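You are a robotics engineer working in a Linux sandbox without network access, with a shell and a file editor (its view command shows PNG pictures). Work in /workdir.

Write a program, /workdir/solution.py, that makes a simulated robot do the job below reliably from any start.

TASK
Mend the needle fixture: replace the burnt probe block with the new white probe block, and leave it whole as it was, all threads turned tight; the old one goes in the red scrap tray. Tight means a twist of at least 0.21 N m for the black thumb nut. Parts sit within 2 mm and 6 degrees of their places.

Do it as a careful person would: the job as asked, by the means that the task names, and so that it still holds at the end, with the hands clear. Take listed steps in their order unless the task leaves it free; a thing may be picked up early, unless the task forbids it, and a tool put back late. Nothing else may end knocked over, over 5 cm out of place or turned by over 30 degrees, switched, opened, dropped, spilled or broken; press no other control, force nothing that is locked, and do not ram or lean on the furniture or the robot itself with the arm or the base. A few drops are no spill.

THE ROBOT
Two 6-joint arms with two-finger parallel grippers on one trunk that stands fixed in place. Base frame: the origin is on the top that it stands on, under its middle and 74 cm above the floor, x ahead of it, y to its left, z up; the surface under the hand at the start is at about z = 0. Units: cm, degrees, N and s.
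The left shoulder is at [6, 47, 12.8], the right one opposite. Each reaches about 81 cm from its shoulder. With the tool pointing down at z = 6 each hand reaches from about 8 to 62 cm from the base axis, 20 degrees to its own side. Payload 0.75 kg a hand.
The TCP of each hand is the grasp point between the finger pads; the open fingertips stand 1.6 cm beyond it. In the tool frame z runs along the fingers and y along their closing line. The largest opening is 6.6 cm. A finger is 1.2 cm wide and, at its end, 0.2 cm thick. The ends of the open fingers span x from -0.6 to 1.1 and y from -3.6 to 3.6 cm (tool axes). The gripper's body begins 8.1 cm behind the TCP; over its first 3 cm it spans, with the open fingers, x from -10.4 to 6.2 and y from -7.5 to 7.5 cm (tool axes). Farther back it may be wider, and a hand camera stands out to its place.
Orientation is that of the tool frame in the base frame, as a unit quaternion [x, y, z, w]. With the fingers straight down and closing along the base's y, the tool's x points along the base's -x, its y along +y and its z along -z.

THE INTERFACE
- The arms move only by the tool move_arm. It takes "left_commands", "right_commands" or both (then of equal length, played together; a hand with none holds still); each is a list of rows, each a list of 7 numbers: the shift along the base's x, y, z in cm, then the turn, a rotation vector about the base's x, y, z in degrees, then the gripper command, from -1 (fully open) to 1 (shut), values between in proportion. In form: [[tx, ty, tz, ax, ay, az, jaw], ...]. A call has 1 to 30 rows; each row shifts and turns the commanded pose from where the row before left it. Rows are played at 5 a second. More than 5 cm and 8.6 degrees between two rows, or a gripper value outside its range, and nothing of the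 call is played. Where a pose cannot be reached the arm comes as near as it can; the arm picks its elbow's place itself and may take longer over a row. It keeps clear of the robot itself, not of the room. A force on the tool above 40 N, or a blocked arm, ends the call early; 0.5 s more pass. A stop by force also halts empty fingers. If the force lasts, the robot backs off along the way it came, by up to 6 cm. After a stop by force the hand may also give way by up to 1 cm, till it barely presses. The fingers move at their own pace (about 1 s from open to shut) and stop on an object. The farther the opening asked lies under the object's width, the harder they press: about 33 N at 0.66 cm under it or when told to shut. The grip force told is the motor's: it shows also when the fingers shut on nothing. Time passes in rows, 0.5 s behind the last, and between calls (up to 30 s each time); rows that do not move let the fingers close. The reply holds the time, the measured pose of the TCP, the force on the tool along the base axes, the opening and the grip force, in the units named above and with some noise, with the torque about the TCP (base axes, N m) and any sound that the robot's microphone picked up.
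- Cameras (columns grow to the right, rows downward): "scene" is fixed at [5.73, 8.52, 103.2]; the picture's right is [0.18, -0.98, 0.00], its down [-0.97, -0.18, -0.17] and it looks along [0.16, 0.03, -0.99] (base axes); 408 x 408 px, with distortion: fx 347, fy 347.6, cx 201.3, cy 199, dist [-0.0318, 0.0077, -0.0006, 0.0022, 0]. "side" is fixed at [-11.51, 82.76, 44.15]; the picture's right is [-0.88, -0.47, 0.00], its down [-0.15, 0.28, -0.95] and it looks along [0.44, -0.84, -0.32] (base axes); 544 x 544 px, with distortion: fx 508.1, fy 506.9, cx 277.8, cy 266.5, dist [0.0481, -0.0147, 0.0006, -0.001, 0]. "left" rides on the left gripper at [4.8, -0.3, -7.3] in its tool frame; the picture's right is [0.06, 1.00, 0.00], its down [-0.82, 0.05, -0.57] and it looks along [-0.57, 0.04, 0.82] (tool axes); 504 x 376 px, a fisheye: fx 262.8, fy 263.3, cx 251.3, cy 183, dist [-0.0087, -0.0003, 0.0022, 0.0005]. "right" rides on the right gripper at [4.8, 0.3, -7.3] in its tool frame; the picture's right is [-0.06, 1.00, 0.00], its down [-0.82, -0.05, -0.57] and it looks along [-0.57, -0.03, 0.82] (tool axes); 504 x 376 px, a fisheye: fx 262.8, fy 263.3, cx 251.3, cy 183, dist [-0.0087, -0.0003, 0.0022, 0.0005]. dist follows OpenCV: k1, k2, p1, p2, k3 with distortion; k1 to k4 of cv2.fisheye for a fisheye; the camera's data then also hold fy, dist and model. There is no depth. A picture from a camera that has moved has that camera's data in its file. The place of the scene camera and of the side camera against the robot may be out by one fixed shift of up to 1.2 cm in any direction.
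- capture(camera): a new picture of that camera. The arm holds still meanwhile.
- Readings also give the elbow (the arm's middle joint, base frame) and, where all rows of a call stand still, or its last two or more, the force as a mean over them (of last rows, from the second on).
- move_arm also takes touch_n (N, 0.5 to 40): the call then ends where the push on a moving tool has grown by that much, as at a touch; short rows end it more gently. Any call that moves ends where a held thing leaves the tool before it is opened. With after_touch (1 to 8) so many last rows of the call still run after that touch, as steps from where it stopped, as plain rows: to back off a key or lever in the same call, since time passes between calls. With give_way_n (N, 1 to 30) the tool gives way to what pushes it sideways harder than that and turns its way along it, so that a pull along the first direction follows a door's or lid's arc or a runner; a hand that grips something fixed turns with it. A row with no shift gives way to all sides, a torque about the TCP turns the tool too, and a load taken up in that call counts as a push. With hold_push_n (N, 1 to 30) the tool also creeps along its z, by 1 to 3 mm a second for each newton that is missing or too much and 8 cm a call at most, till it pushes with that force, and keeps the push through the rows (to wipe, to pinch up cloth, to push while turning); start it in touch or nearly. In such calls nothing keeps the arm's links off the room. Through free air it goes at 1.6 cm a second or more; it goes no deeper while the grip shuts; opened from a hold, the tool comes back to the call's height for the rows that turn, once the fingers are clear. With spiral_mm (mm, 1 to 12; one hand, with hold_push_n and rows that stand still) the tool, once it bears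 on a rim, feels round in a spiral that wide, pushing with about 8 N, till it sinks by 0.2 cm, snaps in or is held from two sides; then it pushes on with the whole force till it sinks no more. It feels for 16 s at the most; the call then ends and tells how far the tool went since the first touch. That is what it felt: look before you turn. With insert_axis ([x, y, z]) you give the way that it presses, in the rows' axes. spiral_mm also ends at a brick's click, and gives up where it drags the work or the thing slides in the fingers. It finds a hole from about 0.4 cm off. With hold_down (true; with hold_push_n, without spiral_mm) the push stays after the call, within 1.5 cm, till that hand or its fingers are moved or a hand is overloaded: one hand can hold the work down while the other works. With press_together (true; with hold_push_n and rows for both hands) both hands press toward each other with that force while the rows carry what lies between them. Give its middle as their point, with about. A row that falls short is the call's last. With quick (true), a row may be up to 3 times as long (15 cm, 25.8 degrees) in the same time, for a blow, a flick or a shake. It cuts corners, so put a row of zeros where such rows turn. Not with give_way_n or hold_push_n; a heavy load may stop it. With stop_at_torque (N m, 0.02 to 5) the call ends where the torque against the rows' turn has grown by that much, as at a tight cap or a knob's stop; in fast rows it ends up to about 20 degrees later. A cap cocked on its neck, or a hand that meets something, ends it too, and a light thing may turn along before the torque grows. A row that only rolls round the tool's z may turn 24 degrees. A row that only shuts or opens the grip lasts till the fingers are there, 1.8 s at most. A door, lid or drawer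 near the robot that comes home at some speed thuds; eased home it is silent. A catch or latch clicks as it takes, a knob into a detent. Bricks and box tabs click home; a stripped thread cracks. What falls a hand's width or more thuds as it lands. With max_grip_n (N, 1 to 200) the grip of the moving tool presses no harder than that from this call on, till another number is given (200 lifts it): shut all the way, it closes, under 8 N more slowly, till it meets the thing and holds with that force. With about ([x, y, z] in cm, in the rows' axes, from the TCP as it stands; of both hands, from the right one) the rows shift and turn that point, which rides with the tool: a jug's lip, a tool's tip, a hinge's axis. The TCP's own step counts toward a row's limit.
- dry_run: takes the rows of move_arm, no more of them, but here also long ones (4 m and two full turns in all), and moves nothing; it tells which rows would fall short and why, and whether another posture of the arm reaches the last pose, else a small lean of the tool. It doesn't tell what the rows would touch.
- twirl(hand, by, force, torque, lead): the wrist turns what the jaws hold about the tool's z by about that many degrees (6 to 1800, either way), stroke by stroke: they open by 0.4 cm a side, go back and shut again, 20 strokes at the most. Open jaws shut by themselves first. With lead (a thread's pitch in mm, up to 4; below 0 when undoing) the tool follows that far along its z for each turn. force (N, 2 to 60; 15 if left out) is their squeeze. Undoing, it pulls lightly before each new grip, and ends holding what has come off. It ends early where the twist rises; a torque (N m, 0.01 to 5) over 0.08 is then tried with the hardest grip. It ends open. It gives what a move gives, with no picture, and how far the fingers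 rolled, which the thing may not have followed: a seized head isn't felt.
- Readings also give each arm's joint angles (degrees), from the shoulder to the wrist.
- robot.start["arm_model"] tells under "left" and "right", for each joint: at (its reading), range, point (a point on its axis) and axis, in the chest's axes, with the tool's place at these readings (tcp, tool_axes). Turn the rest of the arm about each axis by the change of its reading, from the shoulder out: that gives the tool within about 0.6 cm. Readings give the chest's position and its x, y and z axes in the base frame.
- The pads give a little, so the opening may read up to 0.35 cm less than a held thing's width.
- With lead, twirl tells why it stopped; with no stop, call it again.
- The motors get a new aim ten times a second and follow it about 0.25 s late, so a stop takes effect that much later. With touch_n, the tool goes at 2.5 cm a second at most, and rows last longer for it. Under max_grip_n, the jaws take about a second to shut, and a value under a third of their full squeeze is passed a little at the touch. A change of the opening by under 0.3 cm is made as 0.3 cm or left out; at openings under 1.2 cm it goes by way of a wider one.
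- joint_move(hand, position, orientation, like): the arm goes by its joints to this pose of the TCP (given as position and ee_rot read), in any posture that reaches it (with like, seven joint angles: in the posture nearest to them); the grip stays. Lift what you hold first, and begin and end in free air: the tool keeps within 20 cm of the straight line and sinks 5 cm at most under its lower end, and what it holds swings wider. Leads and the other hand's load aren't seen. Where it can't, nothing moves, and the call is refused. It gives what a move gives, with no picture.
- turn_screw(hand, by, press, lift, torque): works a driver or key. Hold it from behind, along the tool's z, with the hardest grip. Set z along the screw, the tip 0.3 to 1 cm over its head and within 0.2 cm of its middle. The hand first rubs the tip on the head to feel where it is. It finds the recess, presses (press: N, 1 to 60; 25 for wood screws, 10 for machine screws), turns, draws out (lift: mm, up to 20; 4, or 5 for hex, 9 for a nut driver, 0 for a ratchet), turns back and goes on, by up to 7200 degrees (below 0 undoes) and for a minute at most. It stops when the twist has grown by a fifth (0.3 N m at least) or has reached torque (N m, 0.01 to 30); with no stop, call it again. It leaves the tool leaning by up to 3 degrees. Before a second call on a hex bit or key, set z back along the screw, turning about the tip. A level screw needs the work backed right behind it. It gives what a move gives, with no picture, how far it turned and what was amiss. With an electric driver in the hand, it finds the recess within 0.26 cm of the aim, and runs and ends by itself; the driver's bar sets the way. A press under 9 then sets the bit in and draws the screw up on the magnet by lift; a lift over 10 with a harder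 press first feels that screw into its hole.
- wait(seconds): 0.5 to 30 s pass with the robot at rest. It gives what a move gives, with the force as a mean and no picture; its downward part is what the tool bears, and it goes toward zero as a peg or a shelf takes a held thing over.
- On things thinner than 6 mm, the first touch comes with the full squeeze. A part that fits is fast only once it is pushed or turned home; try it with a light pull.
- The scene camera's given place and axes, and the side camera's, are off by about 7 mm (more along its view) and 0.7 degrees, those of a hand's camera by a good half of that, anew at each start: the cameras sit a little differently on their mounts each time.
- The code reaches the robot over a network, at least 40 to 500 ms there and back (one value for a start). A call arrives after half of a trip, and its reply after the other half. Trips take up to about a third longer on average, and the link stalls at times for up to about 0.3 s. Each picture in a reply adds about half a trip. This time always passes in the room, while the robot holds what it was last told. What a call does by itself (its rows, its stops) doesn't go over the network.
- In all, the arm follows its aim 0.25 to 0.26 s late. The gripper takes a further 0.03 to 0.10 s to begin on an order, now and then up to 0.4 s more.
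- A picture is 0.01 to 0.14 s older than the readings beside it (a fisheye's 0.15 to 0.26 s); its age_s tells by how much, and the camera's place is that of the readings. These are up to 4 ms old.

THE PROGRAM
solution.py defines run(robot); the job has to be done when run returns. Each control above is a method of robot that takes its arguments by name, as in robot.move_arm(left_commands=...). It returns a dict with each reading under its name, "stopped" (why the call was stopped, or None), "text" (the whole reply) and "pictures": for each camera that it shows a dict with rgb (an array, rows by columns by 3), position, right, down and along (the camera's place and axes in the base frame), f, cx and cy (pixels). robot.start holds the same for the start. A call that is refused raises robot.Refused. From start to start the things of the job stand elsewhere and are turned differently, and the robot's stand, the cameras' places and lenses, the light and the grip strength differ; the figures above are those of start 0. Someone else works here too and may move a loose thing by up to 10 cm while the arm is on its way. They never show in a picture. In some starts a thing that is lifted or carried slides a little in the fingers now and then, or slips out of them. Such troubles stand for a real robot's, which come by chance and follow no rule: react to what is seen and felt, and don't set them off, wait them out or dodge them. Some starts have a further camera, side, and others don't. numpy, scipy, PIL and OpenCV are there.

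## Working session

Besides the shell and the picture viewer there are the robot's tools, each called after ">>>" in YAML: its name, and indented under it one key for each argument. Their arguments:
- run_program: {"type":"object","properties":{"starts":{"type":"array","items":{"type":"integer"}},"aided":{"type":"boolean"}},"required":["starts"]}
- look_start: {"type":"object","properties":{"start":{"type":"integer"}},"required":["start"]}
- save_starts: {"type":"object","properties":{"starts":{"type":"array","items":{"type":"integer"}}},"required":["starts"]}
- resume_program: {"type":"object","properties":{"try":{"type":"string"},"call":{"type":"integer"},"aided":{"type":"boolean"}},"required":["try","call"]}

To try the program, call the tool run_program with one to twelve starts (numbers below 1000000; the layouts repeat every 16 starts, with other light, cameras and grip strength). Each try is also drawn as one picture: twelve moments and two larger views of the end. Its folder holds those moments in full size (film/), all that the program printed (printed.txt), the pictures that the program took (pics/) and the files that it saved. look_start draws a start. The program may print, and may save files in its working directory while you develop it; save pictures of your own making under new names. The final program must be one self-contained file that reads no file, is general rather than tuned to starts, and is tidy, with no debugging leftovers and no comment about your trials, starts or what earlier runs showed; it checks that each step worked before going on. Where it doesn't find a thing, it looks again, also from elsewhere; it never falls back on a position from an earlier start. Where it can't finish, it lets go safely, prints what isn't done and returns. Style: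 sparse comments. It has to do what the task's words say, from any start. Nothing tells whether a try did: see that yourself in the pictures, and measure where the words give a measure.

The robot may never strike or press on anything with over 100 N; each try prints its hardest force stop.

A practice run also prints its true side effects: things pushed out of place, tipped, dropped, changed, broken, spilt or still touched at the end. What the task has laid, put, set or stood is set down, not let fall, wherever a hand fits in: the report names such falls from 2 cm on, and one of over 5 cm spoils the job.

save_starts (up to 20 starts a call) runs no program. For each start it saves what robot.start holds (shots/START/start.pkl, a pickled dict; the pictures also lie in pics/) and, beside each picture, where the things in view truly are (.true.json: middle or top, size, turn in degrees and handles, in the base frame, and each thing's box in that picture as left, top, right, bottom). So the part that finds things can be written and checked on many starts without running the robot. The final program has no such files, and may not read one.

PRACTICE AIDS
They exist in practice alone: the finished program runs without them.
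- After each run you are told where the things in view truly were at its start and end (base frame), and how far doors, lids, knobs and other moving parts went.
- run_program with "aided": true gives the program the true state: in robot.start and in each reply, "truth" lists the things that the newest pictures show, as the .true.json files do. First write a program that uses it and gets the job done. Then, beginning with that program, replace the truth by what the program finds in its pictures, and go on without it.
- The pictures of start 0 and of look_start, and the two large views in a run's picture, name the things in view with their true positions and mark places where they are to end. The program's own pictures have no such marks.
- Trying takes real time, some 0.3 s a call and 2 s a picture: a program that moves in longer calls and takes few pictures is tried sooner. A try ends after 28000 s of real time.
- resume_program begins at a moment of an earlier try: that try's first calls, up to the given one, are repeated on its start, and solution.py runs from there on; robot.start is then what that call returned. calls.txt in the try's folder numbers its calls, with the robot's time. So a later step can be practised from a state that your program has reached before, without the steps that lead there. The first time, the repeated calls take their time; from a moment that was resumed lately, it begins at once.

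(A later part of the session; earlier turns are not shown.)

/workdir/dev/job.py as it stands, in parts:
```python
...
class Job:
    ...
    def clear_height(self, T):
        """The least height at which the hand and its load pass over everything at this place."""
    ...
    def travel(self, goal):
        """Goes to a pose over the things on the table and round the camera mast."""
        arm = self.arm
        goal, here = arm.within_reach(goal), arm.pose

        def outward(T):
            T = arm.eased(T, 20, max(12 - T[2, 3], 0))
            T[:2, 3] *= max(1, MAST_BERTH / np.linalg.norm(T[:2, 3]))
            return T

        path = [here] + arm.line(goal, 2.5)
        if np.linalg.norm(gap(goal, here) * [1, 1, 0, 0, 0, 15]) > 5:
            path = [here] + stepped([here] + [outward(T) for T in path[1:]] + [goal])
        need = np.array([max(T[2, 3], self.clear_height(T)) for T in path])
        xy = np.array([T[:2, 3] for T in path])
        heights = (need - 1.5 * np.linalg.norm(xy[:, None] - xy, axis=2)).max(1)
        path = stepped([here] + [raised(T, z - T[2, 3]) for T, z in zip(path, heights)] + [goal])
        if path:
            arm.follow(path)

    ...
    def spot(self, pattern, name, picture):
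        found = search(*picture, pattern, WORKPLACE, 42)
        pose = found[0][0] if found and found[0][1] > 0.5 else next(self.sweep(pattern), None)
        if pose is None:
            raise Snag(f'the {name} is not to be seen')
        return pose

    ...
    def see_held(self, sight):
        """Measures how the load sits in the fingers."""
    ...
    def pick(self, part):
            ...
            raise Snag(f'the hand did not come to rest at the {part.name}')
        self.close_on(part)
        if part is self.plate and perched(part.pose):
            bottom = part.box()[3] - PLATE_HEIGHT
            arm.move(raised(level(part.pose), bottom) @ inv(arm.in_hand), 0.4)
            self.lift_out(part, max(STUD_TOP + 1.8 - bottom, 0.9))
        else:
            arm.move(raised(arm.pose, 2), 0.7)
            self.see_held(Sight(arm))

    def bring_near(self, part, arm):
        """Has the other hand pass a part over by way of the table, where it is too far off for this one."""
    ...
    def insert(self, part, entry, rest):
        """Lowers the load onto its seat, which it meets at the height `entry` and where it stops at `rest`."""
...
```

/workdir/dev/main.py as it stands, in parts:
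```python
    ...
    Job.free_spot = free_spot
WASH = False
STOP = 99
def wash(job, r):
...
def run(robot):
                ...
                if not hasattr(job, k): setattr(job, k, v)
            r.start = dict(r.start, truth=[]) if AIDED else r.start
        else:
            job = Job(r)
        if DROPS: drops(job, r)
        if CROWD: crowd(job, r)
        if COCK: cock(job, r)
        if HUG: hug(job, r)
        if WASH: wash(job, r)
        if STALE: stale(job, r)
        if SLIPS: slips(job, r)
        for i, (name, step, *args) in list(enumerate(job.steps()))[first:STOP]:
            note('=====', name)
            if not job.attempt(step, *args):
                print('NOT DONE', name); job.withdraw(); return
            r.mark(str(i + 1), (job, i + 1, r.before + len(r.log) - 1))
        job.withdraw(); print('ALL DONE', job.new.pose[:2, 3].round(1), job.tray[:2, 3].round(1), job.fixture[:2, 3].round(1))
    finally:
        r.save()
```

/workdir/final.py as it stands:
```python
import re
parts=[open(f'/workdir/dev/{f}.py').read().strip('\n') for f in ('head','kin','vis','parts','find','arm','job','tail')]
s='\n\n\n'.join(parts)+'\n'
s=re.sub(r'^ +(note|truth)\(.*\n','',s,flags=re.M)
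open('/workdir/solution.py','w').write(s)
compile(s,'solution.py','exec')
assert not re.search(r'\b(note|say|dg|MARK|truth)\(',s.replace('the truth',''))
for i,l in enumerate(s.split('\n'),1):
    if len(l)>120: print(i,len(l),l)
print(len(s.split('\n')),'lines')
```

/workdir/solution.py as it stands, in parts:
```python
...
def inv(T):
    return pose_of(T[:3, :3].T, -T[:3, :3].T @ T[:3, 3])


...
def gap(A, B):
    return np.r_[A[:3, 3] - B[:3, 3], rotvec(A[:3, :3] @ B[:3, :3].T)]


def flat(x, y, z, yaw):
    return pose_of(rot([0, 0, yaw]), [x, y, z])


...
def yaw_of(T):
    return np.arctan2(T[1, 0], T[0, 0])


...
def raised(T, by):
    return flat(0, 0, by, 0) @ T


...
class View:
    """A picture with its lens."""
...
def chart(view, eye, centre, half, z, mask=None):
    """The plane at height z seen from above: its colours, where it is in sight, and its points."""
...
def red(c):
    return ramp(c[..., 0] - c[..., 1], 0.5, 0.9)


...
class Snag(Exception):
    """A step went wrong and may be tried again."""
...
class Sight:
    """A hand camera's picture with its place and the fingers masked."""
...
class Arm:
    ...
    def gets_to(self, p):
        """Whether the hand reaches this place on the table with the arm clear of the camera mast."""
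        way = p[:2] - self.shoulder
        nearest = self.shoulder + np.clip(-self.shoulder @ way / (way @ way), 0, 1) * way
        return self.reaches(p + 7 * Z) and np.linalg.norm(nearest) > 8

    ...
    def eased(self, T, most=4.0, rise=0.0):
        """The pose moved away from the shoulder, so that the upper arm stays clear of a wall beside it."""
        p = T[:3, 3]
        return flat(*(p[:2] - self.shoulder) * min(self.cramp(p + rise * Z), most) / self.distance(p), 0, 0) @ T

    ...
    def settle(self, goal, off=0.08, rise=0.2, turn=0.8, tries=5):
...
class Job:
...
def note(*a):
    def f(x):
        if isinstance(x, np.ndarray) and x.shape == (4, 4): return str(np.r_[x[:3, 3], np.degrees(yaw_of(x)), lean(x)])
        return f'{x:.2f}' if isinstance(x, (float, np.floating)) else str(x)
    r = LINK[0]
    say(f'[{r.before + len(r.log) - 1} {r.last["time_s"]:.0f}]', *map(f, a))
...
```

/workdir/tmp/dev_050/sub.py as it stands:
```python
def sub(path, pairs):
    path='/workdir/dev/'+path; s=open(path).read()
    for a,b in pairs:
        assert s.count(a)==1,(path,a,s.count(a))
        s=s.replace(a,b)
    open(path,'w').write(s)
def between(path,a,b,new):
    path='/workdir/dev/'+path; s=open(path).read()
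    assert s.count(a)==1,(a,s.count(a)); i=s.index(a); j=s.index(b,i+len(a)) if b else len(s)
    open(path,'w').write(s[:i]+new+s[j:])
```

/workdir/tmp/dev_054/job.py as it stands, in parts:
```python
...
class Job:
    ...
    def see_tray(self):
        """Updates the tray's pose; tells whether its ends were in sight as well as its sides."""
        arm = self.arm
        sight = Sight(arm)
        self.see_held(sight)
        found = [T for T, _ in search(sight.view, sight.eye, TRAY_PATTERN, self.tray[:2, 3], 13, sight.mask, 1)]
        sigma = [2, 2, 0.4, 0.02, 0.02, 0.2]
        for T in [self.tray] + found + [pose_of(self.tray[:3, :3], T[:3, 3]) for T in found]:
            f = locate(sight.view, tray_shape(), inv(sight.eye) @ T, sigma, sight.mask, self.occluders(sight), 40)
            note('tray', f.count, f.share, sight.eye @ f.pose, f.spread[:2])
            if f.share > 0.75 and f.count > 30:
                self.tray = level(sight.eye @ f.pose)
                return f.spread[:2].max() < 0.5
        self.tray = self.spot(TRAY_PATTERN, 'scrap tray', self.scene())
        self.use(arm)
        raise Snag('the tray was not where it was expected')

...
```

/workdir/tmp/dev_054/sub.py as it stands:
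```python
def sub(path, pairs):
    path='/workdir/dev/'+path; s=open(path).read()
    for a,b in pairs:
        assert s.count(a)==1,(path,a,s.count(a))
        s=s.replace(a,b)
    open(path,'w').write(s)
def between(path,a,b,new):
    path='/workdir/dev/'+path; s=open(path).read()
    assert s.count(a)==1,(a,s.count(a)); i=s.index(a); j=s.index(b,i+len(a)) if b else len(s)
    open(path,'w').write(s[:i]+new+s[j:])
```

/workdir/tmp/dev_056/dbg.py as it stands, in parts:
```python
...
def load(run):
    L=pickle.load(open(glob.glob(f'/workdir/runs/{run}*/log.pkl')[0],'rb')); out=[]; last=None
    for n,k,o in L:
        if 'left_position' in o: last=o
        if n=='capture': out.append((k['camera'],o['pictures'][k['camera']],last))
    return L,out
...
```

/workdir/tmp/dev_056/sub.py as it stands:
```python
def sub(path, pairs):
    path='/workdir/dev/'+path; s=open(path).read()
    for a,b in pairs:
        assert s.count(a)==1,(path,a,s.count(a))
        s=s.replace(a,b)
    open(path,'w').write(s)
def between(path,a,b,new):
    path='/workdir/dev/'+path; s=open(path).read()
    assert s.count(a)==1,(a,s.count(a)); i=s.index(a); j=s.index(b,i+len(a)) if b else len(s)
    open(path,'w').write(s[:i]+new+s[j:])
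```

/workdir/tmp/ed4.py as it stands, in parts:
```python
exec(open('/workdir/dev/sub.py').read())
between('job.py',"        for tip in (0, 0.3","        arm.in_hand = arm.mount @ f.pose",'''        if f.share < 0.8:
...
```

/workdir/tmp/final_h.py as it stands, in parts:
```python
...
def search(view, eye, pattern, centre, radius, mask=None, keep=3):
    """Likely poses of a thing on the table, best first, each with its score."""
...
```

```bash
cd /workdir && python3 - <<'E'
exec(open('/workdir/dev/sub.py').read())
sub('job.py',[('''        need = np.array([max(T[2, 3], self.clear_height(T)) for T in path])
''','''        sag = min(0.15 * np.hypot(*gap(goal, here)[:2]), 2.5)
        need = np.array([max(T[2, 3], self.clear_height(T) + sag) for T in path])
'''),
("T = arm.eased(T, 20, max(12 - T[2, 3], 0))","T = arm.eased(T, 20, max(14 - T[2, 3], 0))"),
('''            self.see_held(Sight(arm))
            arm.settle(raised(spot, 1) @ inv(arm.in_hand), 0.4, 0.5, 1.5, 2)
''','''            sight = Sight(arm)
            self.see_held(sight)
            ground, seen, _ = chart(sight.view, sight.eye, spot[:2, 3], 3, 0, sight.mask)
            note('red', (red(ground) * seen).mean())
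            if (red(ground) * seen).mean() > 0.1:
                raise Snag(f'the tray is in the way of the {part.name}')
            arm.settle(raised(spot, 1) @ inv(arm.in_hand), 0.4, 0.5, 1.5, 2)
''')])
E
./mk.sh; cat > tmp/red1.py <<'E'
import sys,json,glob
sys.path.insert(0,'/workdir')
import solution as S, numpy as np
from PIL import Image
def pic(run,n):
    f=glob.glob(f'/workdir/runs/{run}/pics/{n:03d}_*.png')[0]; j=json.load(open(f[:-3]+'json')); j['rgb']=np.array(Image.open(f).convert('RGB')); return S.View(j)
for run,n,p in (('062_start337',38,(16,6)),('058_start314',269,(22,4)),('058_start314',275,(22,4)),('058_start314',211,(21,12))):
    v=pic(run,n); c,seen,_=S.chart(v,v.given,np.array(p),3,0); print(run,n,(S.red(c)*seen).mean())
E
python3 tmp/red1.py
```

```text
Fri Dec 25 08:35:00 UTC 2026
062_start337 38 0.3245378
058_start314 269 0.0046008034
058_start314 275 0.0044022407
058_start314 211 0.0
```

```bash
cd /workdir && python3 - <<'E'
exec(open('/workdir/dev/sub.py').read())
sub('main.py',[("WASH = False\n",'''INTRAY = 0
def intray(job, r):
    plain, done = Job.free_spot, set()
    def free_spot(self, part, arms):
        if part is not self.plate and part not in done and self.arm.gets_to(self.tray[:3, 3]) and self.old.state != 'scrapped':
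            done.add(part); print('forced into tray', part.name)
            return flat(*self.tray[:2, 3], 0, yaw_of(self.arm.pose @ self.arm.in_hand))
        return plain(self, part, arms)
    Job.free_spot = free_spot
WASH = False
'''),("        if WASH: wash(job, r)\n","        if WASH: wash(job, r)\n        if INTRAY: intray(job, r)\n")])
E
./mk.sh && sed -i 's/^INTRAY = 0/INTRAY = 1/' solution.py
```

```text
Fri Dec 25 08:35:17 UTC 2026
```

>>> run_program:
  starts: [337,4,11,15]
  aided: true

```text
start 337: the program ran to its end; ended at 853 s after 495 calls; force stops 0; side effects: none; picture: runs/064_start337/film.png
truly, at the start (base frame, cm): needle fixture middle [35.0, 8.2, 3.5], turned -101.0 degrees; blue probe block middle [35.5, 13.2, 3.9], turned -101.0 degrees; white probe block middle [13.5, -23.6, 2.1], turned -180.0 degrees; yellow probe block middle [33.7, 3.4, 3.9], turned -101.0 degrees; green guide plate middle [34.6, 8.3, 4.3], turned -101.0 degrees; black thumb nut middle [36.2, 16.9, 6.4], turned -101.0 degrees; black thumb nut middle [33.0, -0.4, 6.4], turned -101.0 degrees; burnt probe block middle [34.6, 8.3, 3.9], turned -101.0 degrees; red scrap tray top [17.7, -8.1, 0.4], turned -162.0 degrees; red scrap tray middle [17.7, -8.1, 1.4], turned -162.0 degrees; fixture leaflet middle [59.4, -4.6, 13.3], turned -90.0 degrees
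truly, at the end (base frame, cm): needle fixture middle [34.8, 8.2, 3.5], turned -100.0 degrees; blue probe block middle [35.4, 13.2, 3.9], turned -100.0 degrees; white probe block middle [34.5, 8.3, 3.9], turned 80.0 degrees; yellow probe block middle [33.6, 3.4, 3.9], turned -100.0 degrees; green guide plate middle [34.4, 8.3, 4.3], turned -100.0 degrees; black thumb nut middle [36.1, 16.9, 6.4], turned -157.0 degrees; black thumb nut middle [32.9, -0.4, 6.4], turned 90.0 degrees; burnt probe block middle [17.5, -8.2, 2.5], turned -71.0 degrees; red scrap tray top [17.7, -8.1, 0.4], turned -162.0 degrees; red scrap tray middle [17.7, -8.1, 1.4], turned -162.0 degrees; needle bin middle [63.5, 52.0, 3.0], turned -90.0 degrees
forced into tray white block
the tray is in the way of the white block
forced into tray thumb nut
the tray is in the way of the thumb nut
forced into tray thumb nut
the tray is in the way of the thumb nut
nut tightened to 0.44 N m as read
nut tightened to 0.39 N m as read
ALL DONE [34.7  8.3] [17.9 -8.2] [34.6  8.3]

start 4: the program ran to its end; ended at 789 s after 481 calls; force stops 0; side effects: none; picture: runs/064_start4/film.png
truly, at the start (base frame, cm): needle fixture middle [33.9, 5.7, 3.5], turned -92.0 degrees; blue probe block middle [33.8, 10.7, 3.9], turned -92.0 degrees; white probe block middle [26.6, -15.9, 2.1], turned -54.0 degrees; yellow probe block middle [33.4, 0.8, 3.9], turned -92.0 degrees; green guide plate middle [33.6, 5.8, 4.3], turned -92.0 degrees; black thumb nut middle [34.0, 14.5, 6.4], turned -92.0 degrees; black thumb nut middle [33.2, -3.0, 6.4], turned -92.0 degrees; burnt probe block middle [33.6, 5.8, 3.9], turned -92.0 degrees; red scrap tray top [19.1, -2.9, 0.4], turned 69.0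 degrees; fixture leaflet middle [53.8, 6.8, 13.3], turned -88.0 degrees; red scrap tray middle [19.1, -2.9, 1.4], turned 69.0 degrees
truly, at the end (base frame, cm): needle fixture middle [33.9, 5.8, 3.5], turned -93.0 degrees; blue probe block middle [33.8, 10.8, 3.9], turned -93.0 degrees; white probe block middle [33.6, 5.8, 3.9], turned -93.0 degrees; yellow probe block middle [33.3, 0.8, 3.9], turned -93.0 degrees; green guide plate middle [33.5, 5.9, 4.3], turned -93.0 degrees; black thumb nut middle [34.0, 14.6, 6.4], turned 74.0 degrees; black thumb nut middle [33.1, -3.0, 6.4], turned 58.0 degrees; burnt probe block middle [19.4, -2.7, 2.5], turned -111.0 degrees; red scrap tray top [19.1, -2.9, 0.4], turned 69.0 degrees; needle bin middle [63.5, 47.0, 3.0], turned -90.0 degrees; red scrap tray middle [19.1, -2.9, 1.4], turned 69.0 degrees; fixture leaflet middle [53.8, 6.8, 13.3], turned -88.0 degrees
forced into tray white block
the tray is in the way of the white block
forced into tray thumb nut
the tray is in the way of the thumb nut
forced into tray thumb nut
the tray is in the way of the thumb nut
nut tightened to 0.41 N m as read
nut tightened to 0.46 N m as read
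ALL DONE [33.6  6. ] [19.3 -2.6] [33.1  6.1]

start 11: the program ran to its end; ended at 890 s after 468 calls; force stops 0; side effects: none; picture: runs/064_start11/film.png
truly, at the start (base frame, cm): needle fixture middle [33.7, 22.3, 3.5], turned -120.0 degrees; blue probe block middle [35.9, 26.8, 3.9], turned -120.0 degrees; white probe block middle [23.5, -8.8, 2.1], turned -4.0 degrees; yellow probe block middle [30.9, 18.2, 3.9], turned -120.0 degrees; green guide plate middle [33.4, 22.5, 4.3], turned -120.0 degrees; black thumb nut middle [37.9, 30.1, 6.4], turned -120.0 degrees; black thumb nut middle [29.0, 14.9, 6.4], turned -120.0 degrees; burnt probe block middle [33.4, 22.5, 3.9], turned -120.0 degrees; red scrap tray top [31.3, 1.0, 0.4], turned -10.0 degrees; red scrap tray middle [31.3, 1.0, 1.4], turned -10.0 degrees; fixture leaflet middle [59.5, 3.6, 13.3], turned -84.0 degrees
truly, at the end (base frame, cm): needle fixture middle [33.4, 22.5, 3.5], turned -119.0 degrees; blue probe block middle [35.6, 27.1, 3.9], turned -119.0 degrees; white probe block middle [33.1, 22.8, 3.9], turned 61.0 degrees; yellow probe block middle [30.7, 18.4, 3.9], turned -119.0 degrees; green guide plate middle [33.1, 22.7, 4.3], turned -119.0 degrees; black thumb nut middle [37.5, 30.4, 6.4], turned -113.0 degrees; black thumb nut middle [28.8, 15.0, 6.4], turned -128.0 degrees; burnt probe block middle [31.6, 0.9, 2.5], turned -100.0 degrees; red scrap tray top [31.3, 1.0, 0.4], turned -10.0 degrees; needle bin middle [63.5, 57.0, 3.0], turned -90.0 degrees
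forced into tray white block
the tray is in the way of the white block
forced into tray thumb nut
the tray is in the way of the thumb nut
forced into tray thumb nut
the tray is in the way of the thumb nut
nut tightened to 0.39 N m as read
nut tightened to 0.38 N m as read
ALL DONE [32.9 22.8] [31.1  1.3] [32.6 22.9]

start 15: the program ran to its end; ended at 736 s after 458 calls; force stops 0; side effects: none; picture: runs/064_start15/film.png
truly, at the start (base frame, cm): needle fixture middle [34.4, -3.1, 3.5], turned -94.0 degrees; blue probe block middle [34.3, 2.0, 3.9], turned -94.0 degrees; white probe block middle [4.7, -11.4, 2.1], turned -160.0 degrees; yellow probe block middle [33.7, -8.0, 3.9], turned -94.0 degrees; green guide plate middle [34.0, -3.0, 4.3], turned -94.0 degrees; black thumb nut middle [34.6, 5.8, 6.4], turned -94.0 degrees; black thumb nut middle [33.5, -11.8, 6.4], turned -94.0 degrees; burnt probe block middle [34.0, -3.0, 3.9], turned -94.0 degrees; red scrap tray top [17.8, -6.1, 0.4], turned -121.0 degrees; red scrap tray middle [17.8, -6.1, 1.4], turned -121.0 degrees; fixture leaflet middle [60.7, -2.9, 13.3], turned -89.0 degrees
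truly, at the end (base frame, cm): needle fixture middle [33.9, -3.0, 3.5], turned -94.0 degrees; blue probe block middle [33.9, 2.0, 3.9], turned -94.0 degrees; white probe block middle [33.5, -3.0, 3.9], turned -94.0 degrees; yellow probe block middle [33.1, -8.0, 3.9], turned -94.0 degrees; green guide plate middle [33.5, -2.9, 4.3], turned -94.0 degrees; black thumb nut middle [34.2, 5.8, 6.4], turned 24.0 degrees; black thumb nut middle [32.8, -11.8, 6.4], turned 51.0 degrees; burnt probe block middle [17.6, -6.3, 2.5], turned -122.0 degrees; red scrap tray top [17.9, -6.1, 0.4], turned -122.0 degrees; needle bin middle [63.5, 42.0, 3.0], turned -90.0 degrees; red scrap tray middle [17.9, -6.1, 1.4], turned -122.0 degrees
forced into tray thumb nut
the tray is in the way of the thumb nut
forced into tray thumb nut
the tray is in the way of the thumb nut
nut tightened to 0.40 N m as read
nut tightened to 0.46 N m as read
ALL DONE [33.8 -3. ] [17.6 -6.3] [33.1 -2.9]
```

```bash
cd /workdir && grep -h " red " runs/064_*/notes.txt | tr '\n' ' '; python3 - <<'E'
import re,glob,numpy as np
np.set_printoptions(precision=2,suppress=True,linewidth=200)
R=[]
for f in glob.glob('/workdir/runs/064_*/notes.txt'):
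    for l in open(f):
        m=re.search(r'followed (\w+) (\d+) (\d+) (\d+) \[(.*)\]',l)
        if m and int(m[2])>4: R.append([int(m[2]),int(m[3]),int(m[4]),*map(float,m[5].split())])
R=np.array(R); print(len(R)); print(R[np.argsort(R[:,5])[:8]]); print(np.percentile(np.hypot(R[:,3],R[:,4]),[50,90,100]))
E
```

```text
[34 71] red 0.44 [40 79] red 0.00 [110 230] red 0.57 [116 239] red 0.00 [183 372] red 0.60 [189 381] red 0.00 [216 427] red 0.00 [80 160] red 0.55 [86 166] red 0.00 [156 288] red 0.60 [162 294] red 0.00 [191 332] red 0.00 [30 61] red 0.44 [36 68] red 0.00 [113 223] red 0.57 [119 231] red 0.00 [193 367] red 0.73 [199 374] red 0.00 [228 421] red 0.00 [31 59] red 0.49 [37 65] red 0.00 [107 198] red 0.62 [114 213] red 0.00 [186 336] red 0.66 [192 342] red 0.00 [222 388] red 0.00 167
[[20.   21.   55.   -0.89  0.8  -1.89 -1.66  0.39 -0.19]
 [18.   21.   54.   -0.05 -0.19 -1.77  1.02  0.87  0.29]
 [18.   23.   54.    0.17 -0.04 -1.49 -1.57  0.61  0.09]
 [15.   28.   49.    0.23 -0.19 -1.41  0.85  0.39 -0.28]
 [15.   22.   47.   -0.05  0.11 -1.4   1.15  0.69  0.28]
 [16.   23.   50.   -0.43 -0.07 -1.39  0.9   0.8   0.31]
 [18.   22.   55.   -0.18  0.25 -1.38 -1.12  0.54 -0.13]
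 [18.   22.   55.    0.35 -0.02 -1.29 -0.81  0.45 -0.18]]
[0.2  0.45 1.82]
```

```bash
cd /workdir && python3 final.py && wc -l solution.py && cp solution.py tmp/final_i.py && diff tmp/final_h.py solution.py; python3 -c "import ast;ast.parse(open('/workdir/solution.py').read())"
```

```text
1890 lines
1889 solution.py
1002c1002
<             T = arm.eased(T, 20, max(12 - T[2, 3], 0))
---
>             T = arm.eased(T, 20, max(14 - T[2, 3], 0))
1009c1009,1010
<         need = np.array([max(T[2, 3], self.clear_height(T)) for T in path])
---
>         sag = min(0.15 * np.hypot(*gap(goal, here)[:2]), 2.5)
>         need = np.array([max(T[2, 3], self.clear_height(T) + sag) for T in path])
1487c1488,1492
<             self.see_held(Sight(arm))
---
>             sight = Sight(arm)
>             self.see_held(sight)
>             ground, seen, _ = chart(sight.view, sight.eye, spot[:2, 3], 3, 0, sight.mask)
>             if (red(ground) * seen).mean() > 0.1:
>                 raise Snag(f'the tray is in the way of the {part.name}')
```

>>> run_program:
  starts: [337,339,340,341,342,343,344,345,346,347,348,349]

```text
start 337: the program ran to its end; ended at 63 s after 30 calls; force stops 0; side effects: none; picture: runs/065_start337/film.png
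truly, at the start (base frame, cm): needle fixture middle [35.0, 8.2, 3.5], turned -101.0 degrees; blue probe block middle [35.5, 13.2, 3.9], turned -101.0 degrees; white probe block middle [13.5, -23.6, 2.1], turned -180.0 degrees; yellow probe block middle [33.7, 3.4, 3.9], turned -101.0 degrees; green guide plate middle [34.6, 8.3, 4.3], turned -101.0 degrees; black thumb nut middle [36.2, 16.9, 6.4], turned -101.0 degrees; black thumb nut middle [33.0, -0.4, 6.4], turned -101.0 degrees; burnt probe block middle [34.6, 8.3, 3.9], turned -101.0 degrees; red scrap tray top [17.7, -8.1, 0.4], turned -162.0 degrees; red scrap tray middle [17.7, -8.1, 1.4], turned -162.0 degrees; fixture leaflet middle [59.4, -4.6, 13.3], turned -90.0 degrees
truly, at the end (base frame, cm): needle fixture middle [35.0, 8.2, 3.5], turned -101.0 degrees; blue probe block middle [35.5, 13.2, 3.9], turned -101.0 degrees; white probe block middle [11.6, -33.0, 2.1], turned -179.0 degrees; yellow probe block middle [33.7, 3.4, 3.9], turned -101.0 degrees; green guide plate middle [34.6, 8.3, 4.3], turned -101.0 degrees; black thumb nut middle [36.2, 16.9, 6.4], turned -101.0 degrees; black thumb nut middle [33.0, -0.4, 6.4], turned -101.0 degrees; burnt probe block middle [34.6, 8.3, 3.9], turned -101.0 degrees; red scrap tray top [17.7, -8.1, 0.4], turned -162.0 degrees; needle bin middle [63.5, 52.0, 3.0], turned -90.0 degrees; red scrap tray middle [17.7, -8.1, 1.4], turned -162.0 degrees
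the white block is out of reach
the white block is out of reach
the white block is out of reach
the white block is out of reach
the white block is out of reach
the white block is out of reach
Not done: find the white block, undo a nut, undo a nut, lift the plate off, scrap the burnt block, fit the white block, put the plate back, tighten a nut, tighten a nut

start 339: the program ran to its end; ended at 841 s after 480 calls; force stops 0; side effects: none; picture: runs/065_start339/film.png
truly, at the start (base frame, cm): needle fixture middle [30.1, 7.6, 3.5], turned -97.0 degrees; blue probe block middle [30.3, 12.6, 3.9], turned -97.0 degrees; white probe block middle [17.9, -17.5, 2.1], turned -36.0 degrees; yellow probe block middle [29.1, 2.6, 3.9], turned -97.0 degrees; green guide plate middle [29.7, 7.6, 4.3], turned -97.0 degrees; black thumb nut middle [30.8, 16.3, 6.4], turned -97.0 degrees; black thumb nut middle [28.7, -1.1, 6.4], turned -97.0 degrees; burnt probe block middle [29.7, 7.6, 3.9], turned -97.0 degrees; red scrap tray top [3.0, -12.2, 0.4], turned -2.0 degrees; fixture leaflet middle [51.0, 1.0, 13.3], turned -97.0 degrees; red scrap tray middle [3.0, -12.2, 1.4], turned -2.0 degrees
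truly, at the end (base frame, cm): needle fixture middle [30.0, 7.5, 3.5], turned -97.0 degrees; blue probe block middle [30.3, 12.5, 3.9], turned -97.0 degrees; white probe block middle [29.7, 7.6, 3.9], turned -97.0 degrees; yellow probe block middle [29.0, 2.6, 3.9], turned -97.0 degrees; green guide plate middle [29.7, 7.5, 4.3], turned -97.0 degrees; black thumb nut middle [30.7, 16.3, 6.4], turned -36.0 degrees; black thumb nut middle [28.6, -1.2, 6.4], turned 35.0 degrees; burnt probe block middle [3.0, -13.4, 2.5], turned -2.0 degrees; red scrap tray top [3.0, -12.2, 0.4], turned -2.0 degrees; needle bin middle [58.5, 47.0, 3.0], turned -90.0 degrees; red scrap tray middle [3.0, -12.2, 1.4], turned -2.0 degrees
nut tightened to 0.43 N m as read
nut tightened to 0.47 N m as read
The fixture is mended.

start 340: the program ran to its end; ended at 821 s after 456 calls; force stops 0; side effects: none; picture: runs/065_start340/film.png
truly, at the start (base frame, cm): needle fixture middle [33.9, 5.7, 3.5], turned -92.0 degrees; blue probe block middle [33.8, 10.8, 3.9], turned -92.0 degrees; white probe block middle [26.7, -15.9, 2.1], turned -54.0 degrees; yellow probe block middle [33.4, 0.8, 3.9], turned -92.0 degrees; green guide plate middle [33.6, 5.8, 4.3], turned -92.0 degrees; black thumb nut middle [34.0, 14.6, 6.4], turned -92.0 degrees; black thumb nut middle [33.2, -3.0, 6.4], turned -92.0 degrees; burnt probe block middle [33.6, 5.8, 3.9], turned -92.0 degrees; red scrap tray top [19.1, -2.9, 0.4], turned 69.0 degrees; fixture leaflet middle [53.8, 6.8, 13.3], turned -88.0 degrees; red scrap tray middle [19.1, -2.9, 1.4], turned 69.0 degrees
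truly, at the end (base frame, cm): needle fixture middle [33.9, 5.8, 3.5], turned -93.0 degrees; blue probe block middle [33.8, 10.8, 3.9], turned -93.0 degrees; white probe block middle [33.5, 5.9, 3.9], turned -93.0 degrees; yellow probe block middle [33.2, 0.9, 3.9], turned -93.0 degrees; green guide plate middle [33.6, 5.8, 4.3], turned -93.0 degrees; black thumb nut middle [34.0, 14.6, 6.4], turned 75.0 degrees; black thumb nut middle [33.0, -2.9, 6.4], turned 31.0 degrees; burnt probe block middle [19.2, -2.8, 2.5], turned -111.0 degrees; red scrap tray top [19.1, -2.9, 0.4], turned 69.0 degrees; needle bin middle [63.5, 47.0, 3.0], turned -90.0 degrees; red scrap tray middle [19.1, -2.9, 1.4], turned 69.0 degrees; fixture leaflet middle [53.8, 6.8, 13.3], turned -88.0 degrees
something is in the way of the white block
nut tightened to 0.37 N m as read
nut tightened to 0.37 N m as read
The fixture is mended.

start 341: the program ran to its end; ended at 800 s after 472 calls; force stops 0; side effects: none; picture: runs/065_start341/film.png
truly, at the start (base frame, cm): needle fixture middle [34.2, 1.5, 3.5], turned -98.0 degrees; blue probe block middle [34.5, 6.5, 3.9], turned -98.0 degrees; white probe block middle [32.5, -21.9, 2.1], turned 46.0 degrees; yellow probe block middle [33.1, -3.4, 3.9], turned -98.0 degrees; green guide plate middle [33.8, 1.5, 4.3], turned -98.0 degrees; black thumb nut middle [35.0, 10.3, 6.4], turned -98.0 degrees; black thumb nut middle [32.6, -7.2, 6.4], turned -98.0 degrees; burnt probe block middle [33.8, 1.5, 3.9], turned -98.0 degrees; red scrap tray top [15.9, -15.3, 0.4], turned -125.0 degrees; fixture leaflet middle [54.7, -8.0, 13.3], turned -89.0 degrees; red scrap tray middle [15.9, -15.3, 1.4], turned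 -125.0 degrees; needle bin middle [58.5, 42.0, 3.0], turned -90.0 degrees
truly, at the end (base frame, cm): needle fixture middle [33.9, 1.5, 3.5], turned -98.0 degrees; blue probe block middle [34.3, 6.5, 3.9], turned -98.0 degrees; white probe block middle [33.6, 1.5, 3.9], turned 82.0 degrees; yellow probe block middle [32.9, -3.4, 3.9], turned -98.0 degrees; green guide plate middle [33.6, 1.4, 4.3], turned -98.0 degrees; black thumb nut middle [34.8, 10.2, 6.4], turned 100.0 degrees; black thumb nut middle [32.4, -7.2, 6.4], turned 35.0 degrees; burnt probe block middle [16.1, -15.6, 2.5], turned -35.0 degrees; red scrap tray top [15.9, -15.3, 0.4], turned -125.0 degrees; needle bin middle [58.5, 42.0, 3.0], turned -90.0 degrees; red scrap tray middle [15.9, -15.3, 1.4], turned -125.0 degrees; fixture leaflet middle [54.7, -8.0, 13.3], turned -89.0 degrees
nut tightened to 0.39 N m as read
nut tightened to 0.47 N m as read
The fixture is mended.

start 342: the program ran to its end; ended at 907 s after 440 calls; force stops 0; side effects: none; picture: runs/065_start342/film.png
truly, at the start (base frame, cm): needle fixture middle [22.2, 13.4, 3.5], turned -104.0 degrees; blue probe block middle [23.0, 18.3, 3.9], turned -104.0 degrees; white probe block middle [26.6, -12.3, 2.1], turned 66.0 degrees; yellow probe block middle [20.6, 8.6, 3.9], turned -104.0 degrees; green guide plate middle [21.8, 13.5, 4.3], turned -104.0 degrees; black thumb nut middle [23.9, 22.0, 6.4], turned -104.0 degrees; black thumb nut middle [19.8, 4.9, 6.4], turned -104.0 degrees; burnt probe block middle [21.8, 13.5, 3.9], turned -104.0 degrees; red scrap tray top [10.0, -13.9, 0.4], turned 94.0 degrees; fixture leaflet middle [46.1, -9.8, 13.3], turned -78.0 degrees; red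 scrap tray middle [10.0, -13.9, 1.4], turned 94.0 degrees
truly, at the end (base frame, cm): needle fixture middle [22.1, 13.5, 3.5], turned -104.0 degrees; blue probe block middle [23.0, 18.4, 3.9], turned -104.0 degrees; white probe block middle [21.8, 13.6, 3.9], turned 76.0 degrees; yellow probe block middle [20.6, 8.7, 3.9], turned -104.0 degrees; green guide plate middle [21.8, 13.5, 4.3], turned -104.0 degrees; black thumb nut middle [23.9, 22.1, 6.4], turned 149.0 degrees; black thumb nut middle [19.7, 5.0, 6.4], turned -12.0 degrees; burnt probe block middle [9.8, -15.5, 2.5], turned -175.0 degrees; red scrap tray top [10.0, -13.9, 0.4], turned 94.0 degrees; needle bin middle [58.5, 47.0, 3.0], turned -90.0 degrees; fixture leaflet middle [46.1, -9.8, 13.3], turned -78.0 degrees; red scrap tray middle [10.0, -13.9, 1.4], turned 94.0 degrees
nut tightened to 0.42 N m as read
nut tightened to 0.40 N m as read
The fixture is mended.

start 343: the program ran to its end; ended at 738 s after 430 calls; force stops 0; side effects: none; picture: runs/065_start343/film.png
truly, at the start (base frame, cm): needle fixture middle [36.6, 2.5, 3.5], turned -85.0 degrees; blue probe block middle [35.8, 7.4, 3.9], turned -85.0 degrees; white probe block middle [26.5, -13.2, 2.1], turned 135.0 degrees; yellow probe block middle [36.7, -2.5, 3.9], turned -85.0 degrees; green guide plate middle [36.3, 2.5, 4.3], turned -85.0 degrees; black thumb nut middle [35.4, 11.2, 6.4], turned -85.0 degrees; black thumb nut middle [37.1, -6.3, 6.4], turned -85.0 degrees; burnt probe block middle [36.3, 2.5, 3.9], turned -85.0 degrees; red scrap tray top [14.3, 0.5, 0.4], turned -13.0 degrees; fixture leaflet middle [60.1, -8.8, 13.3], turned -89.0 degrees; red scrap tray middle [14.3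, 0.5, 1.4], turned -13.0 degrees
truly, at the end (base frame, cm): needle fixture middle [36.5, 2.5, 3.5], turned -84.0 degrees; blue probe block middle [35.7, 7.4, 3.9], turned -84.0 degrees; white probe block middle [36.2, 2.5, 3.9], turned 95.0 degrees; yellow probe block middle [36.6, -2.5, 3.9], turned -84.0 degrees; green guide plate middle [36.2, 2.5, 4.3], turned -85.0 degrees; black thumb nut middle [35.3, 11.2, 6.4], turned 61.0 degrees; black thumb nut middle [37.0, -6.3, 6.4], turned 48.0 degrees; burnt probe block middle [15.4, 0.4, 2.5], turned -13.0 degrees; red scrap tray top [14.3, 0.5, 0.4], turned -13.0 degrees; needle bin middle [63.5, 52.0, 3.0], turned -90.0 degrees
nut tightened to 0.40 N m as read
nut tightened to 0.45 N m as read
The fixture is mended.

start 344: the program ran to its end; ended at 716 s after 405 calls; force stops 0; side effects: none; picture: runs/065_start344/film.png
truly, at the start (base frame, cm): needle fixture middle [35.8, 15.1, 3.5], turned -102.0 degrees; blue probe block middle [36.5, 20.1, 3.9], turned -102.0 degrees; white probe block middle [20.4, -5.5, 2.1], turned -49.0 degrees; yellow probe block middle [34.3, 10.3, 3.9], turned -102.0 degrees; green guide plate middle [35.4, 15.2, 4.3], turned -102.0 degrees; black thumb nut middle [37.3, 23.8, 6.4], turned -102.0 degrees; black thumb nut middle [33.5, 6.6, 6.4], turned -102.0 degrees; burnt probe block middle [35.4, 15.2, 3.9], turned -102.0 degrees; red scrap tray top [15.8, 8.2, 0.4], turned 94.0 degrees; red scrap tray middle [15.8, 8.2, 1.4], turned 94.0 degrees; fixture leaflet middle [56.9, 6.4, 13.3], turned -85.0 degrees
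truly, at the end (base frame, cm): needle fixture middle [35.4, 15.3, 3.5], turned -102.0 degrees; blue probe block middle [36.1, 20.3, 3.9], turned -102.0 degrees; white probe block middle [35.1, 15.4, 3.9], turned -102.0 degrees; yellow probe block middle [34.1, 10.5, 3.9], turned -102.0 degrees; green guide plate middle [35.1, 15.3, 4.3], turned -102.0 degrees; black thumb nut middle [36.9, 24.0, 6.4], turned 44.0 degrees; black thumb nut middle [33.3, 6.8, 6.4], turned -114.0 degrees; burnt probe block middle [15.9, 8.4, 2.5], turned -85.0 degrees; red scrap tray top [15.8, 8.2, 0.4], turned 94.0 degrees; red scrap tray middle [15.8, 8.2, 1.4], turned 94.0 degrees; needle bin middle [63.5, 57.0, 3.0], turned -90.0 degrees
nut tightened to 0.37 N m as read
nut tightened to 0.40 N m as read
The fixture is mended.

start 345: the program ran to its end; ended at 924 s after 462 calls; force stops 0; side effects: none; picture: runs/065_start345/film.png
truly, at the start (base frame, cm): needle fixture middle [27.1, 15.4, 3.5], turned -56.0 degrees; blue probe block middle [24.0, 19.4, 3.9], turned -56.0 degrees; white probe block middle [27.7, -7.4, 2.1], turned -104.0 degrees; yellow probe block middle [29.6, 11.1, 3.9], turned -56.0 degrees; green guide plate middle [26.8, 15.2, 4.3], turned -56.0 degrees; black thumb nut middle [21.9, 22.5, 6.4], turned -56.0 degrees; black thumb nut middle [31.8, 7.9, 6.4], turned -56.0 degrees; burnt probe block middle [26.8, 15.2, 3.9], turned -56.0 degrees; red scrap tray top [15.5, -12.6, 0.4], turned -141.0 degrees; red scrap tray middle [15.5, -12.6, 1.4], turned -141.0 degrees; fixture leaflet middle [51.7, 8.4, 13.3], turned -94.0 degrees
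truly, at the end (base frame, cm): needle fixture middle [27.1, 15.6, 3.5], turned -56.0 degrees; blue probe block middle [24.0, 19.6, 3.9], turned -56.0 degrees; white probe block middle [26.8, 15.5, 3.9], turned -56.0 degrees; yellow probe block middle [29.6, 11.2, 3.9], turned -56.0 degrees; green guide plate middle [26.8, 15.4, 4.3], turned -56.0 degrees; black thumb nut middle [21.9, 22.7, 6.4], turned 172.0 degrees; black thumb nut middle [31.7, 8.1, 6.4], turned 21.0 degrees; burnt probe block middle [15.1, -13.0, 2.5], turned -141.0 degrees; red scrap tray top [15.5, -12.6, 0.4], turned -141.0 degrees; needle bin middle [58.5, 57.0, 3.0], turned -90.0 degrees; red scrap tray middle [15.5, -12.6, 1.4], turned -141.0 degrees; fixture leaflet middle [51.7, 8.4, 13.3], turned -94.0 degrees
nut tightened to 0.38 N m as read
nut tightened to 0.41 N m as read
The fixture is mended.

start 346: the program ran to its end; ended at 773 s after 479 calls; force stops 0; side effects: none; picture: runs/065_start346/film.png
truly, at the start (base frame, cm): needle fixture middle [35.7, 10.3, 3.5], turned -92.0 degrees; blue probe block middle [35.6, 15.3, 3.9], turned -92.0 degrees; white probe block middle [11.8, -27.7, 2.1], turned -170.0 degrees; yellow probe block middle [35.2, 5.3, 3.9], turned -92.0 degrees; green guide plate middle [35.4, 10.3, 4.3], turned -92.0 degrees; black thumb nut middle [35.7, 19.1, 6.4], turned -92.0 degrees; black thumb nut middle [35.0, 1.5, 6.4], turned -92.0 degrees; burnt probe block middle [35.4, 10.3, 3.9], turned -92.0 degrees; red scrap tray top [26.7, -16.2, 0.4], turned -9.0 degrees; fixture leaflet middle [55.0, 4.6, 13.3], turned -85.0 degrees; red scrap tray middle [26.7, -16.2, 1.4], turned -9.0 degrees
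truly, at the end (base frame, cm): needle fixture middle [35.2, 10.5, 3.5], turned -97.0 degrees; blue probe block middle [35.4, 15.5, 3.9], turned -97.0 degrees; white probe block middle [34.9, 10.6, 3.9], turned 83.0 degrees; yellow probe block middle [34.2, 5.6, 3.9], turned -97.0 degrees; green guide plate middle [34.8, 10.5, 4.3], turned -97.0 degrees; black thumb nut middle [35.9, 19.3, 6.4], turned 74.0 degrees; black thumb nut middle [33.8, 1.8, 6.4], turned -110.0 degrees; burnt probe block middle [26.7, -16.0, 2.5], turned -99.0 degrees; red scrap tray top [26.7, -16.1, 0.4], turned -9.0 degrees; red scrap tray middle [26.7, -16.1, 1.4], turned -9.0 degrees
nut tightened to 0.38 N m as read
nut tightened to 0.40 N m as read
The fixture is mended.

start 347: the program ran to its end; ended at 687 s after 422 calls; force stops 0; side effects: none; picture: runs/065_start347/film.png
truly, at the start (base frame, cm): needle fixture middle [33.7, 22.3, 3.5], turned -120.0 degrees; blue probe block middle [35.9, 26.8, 3.9], turned -120.0 degrees; white probe block middle [23.5, -8.8, 2.1], turned -4.0 degrees; yellow probe block middle [30.9, 18.2, 3.9], turned -120.0 degrees; green guide plate middle [33.4, 22.5, 4.3], turned -120.0 degrees; black thumb nut middle [37.9, 30.1, 6.4], turned -120.0 degrees; black thumb nut middle [29.0, 14.9, 6.4], turned -120.0 degrees; burnt probe block middle [33.4, 22.5, 3.9], turned -120.0 degrees; red scrap tray top [31.3, 1.0, 0.4], turned -10.0 degrees; red scrap tray middle [31.3, 1.0, 1.4], turned -10.0 degrees; fixture leaflet middle [59.5, 3.6, 13.3], turned -84.0 degrees
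truly, at the end (base frame, cm): needle fixture middle [33.6, 22.4, 3.5], turned -120.0 degrees; blue probe block middle [35.8, 26.9, 3.9], turned -120.0 degrees; white probe block middle [33.2, 22.6, 3.9], turned 60.0 degrees; yellow probe block middle [30.7, 18.3, 3.9], turned -120.0 degrees; green guide plate middle [33.3, 22.6, 4.3], turned -120.0 degrees; black thumb nut middle [37.7, 30.2, 6.4], turned -171.0 degrees; black thumb nut middle [28.8, 15.0, 6.4], turned -69.0 degrees; burnt probe block middle [31.5, 1.2, 2.5], turned -100.0 degrees; red scrap tray top [31.3, 1.0, 0.4], turned -10.0 degrees; needle bin middle [63.5, 57.0, 3.0], turned -90.0 degrees
nut tightened to 0.38 N m as read
nut tightened to 0.41 N m as read
The fixture is mended.

start 348: the program ran to its end; ended at 770 s after 432 calls; force stops 0; side effects: none; picture: runs/065_start348/film.png
truly, at the start (base frame, cm): needle fixture middle [38.0, 10.9, 3.5], turned -80.0 degrees; blue probe block middle [36.8, 15.7, 3.9], turned -80.0 degrees; white probe block middle [25.2, -6.4, 2.1], turned 119.0 degrees; yellow probe block middle [38.5, 5.9, 3.9], turned -80.0 degrees; green guide plate middle [37.7, 10.8, 4.3], turned -80.0 degrees; black thumb nut middle [36.2, 19.5, 6.4], turned -80.0 degrees; black thumb nut middle [39.2, 2.1, 6.4], turned -80.0 degrees; burnt probe block middle [37.7, 10.8, 3.9], turned -80.0 degrees; red scrap tray top [19.5, 12.5, 0.4], turned 60.0 degrees; red scrap tray middle [19.5, 12.5, 1.4], turned 60.0 degrees; fixture leaflet middle [60.1, -2.7, 13.3], turned -85.0 degrees; needle bin middle [63.5, 57.0, 3.0], turned -90.0 degrees
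truly, at the end (base frame, cm): needle fixture middle [38.0, 10.9, 3.5], turned -81.0 degrees; blue probe block middle [36.8, 15.8, 3.9], turned -81.0 degrees; white probe block middle [37.6, 10.9, 3.9], turned 99.0 degrees; yellow probe block middle [38.4, 5.9, 3.9], turned -81.0 degrees; green guide plate middle [37.6, 10.9, 4.3], turned -81.0 degrees; black thumb nut middle [36.2, 19.5, 6.4], turned 98.0 degrees; black thumb nut middle [39.1, 2.2, 6.4], turned 6.0 degrees; burnt probe block middle [19.5, 12.8, 2.5], turned -120.0 degrees; red scrap tray top [19.5, 12.4, 0.4], turned 60.0 degrees; red scrap tray middle [19.5, 12.4, 1.4], turned 60.0 degrees; needle bin middle [63.5, 57.0, 3.0], turned -90.0 degrees
the white block is out of reach
nut tightened to 0.37 N m as read
nut tightened to 0.39 N m as read
The fixture is mended.

start 349: the program ran to its end; ended at 819 s after 463 calls; force stops 0; side effects: none; picture: runs/065_start349/film.png
truly, at the start (base frame, cm): needle fixture middle [28.4, 8.3, 3.5], turned -135.0 degrees; blue probe block middle [31.7, 12.1, 3.9], turned -135.0 degrees; white probe block middle [17.3, -24.1, 2.1], turned -89.0 degrees; yellow probe block middle [24.5, 5.1, 3.9], turned -135.0 degrees; green guide plate middle [28.1, 8.6, 4.3], turned -135.0 degrees; black thumb nut middle [34.4, 14.8, 6.4], turned -135.0 degrees; black thumb nut middle [21.8, 2.4, 6.4], turned -135.0 degrees; burnt probe block middle [28.1, 8.6, 3.9], turned -135.0 degrees; red scrap tray top [34.5, -15.7, 0.4], turned 95.0 degrees; red scrap tray middle [34.5, -15.7, 1.4], turned 95.0 degrees; fixture leaflet middle [53.7, -0.3, 13.3], turned -93.0 degrees
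truly, at the end (base frame, cm): needle fixture middle [28.4, 8.4, 3.5], turned -135.0 degrees; blue probe block middle [31.6, 12.2, 3.9], turned -135.0 degrees; white probe block middle [28.1, 8.7, 3.9], turned -135.0 degrees; yellow probe block middle [24.6, 5.1, 3.9], turned -135.0 degrees; green guide plate middle [28.1, 8.7, 4.3], turned -135.0 degrees; black thumb nut middle [34.3, 14.9, 6.4], turned 94.0 degrees; black thumb nut middle [21.9, 2.4, 6.4], turned -22.0 degrees; burnt probe block middle [34.7, -15.5, 2.5], turned 95.0 degrees; red scrap tray top [34.5, -15.7, 0.4], turned 95.0 degrees; red scrap tray middle [34.5, -15.7, 1.4], turned 95.0 degrees; needle bin middle [58.5, 47.0, 3.0], turned -90.0 degrees
nut tightened to 0.42 N m as read
the thumb nut is not where it was
nut tightened to 0.44 N m as read
The fixture is mended.
```

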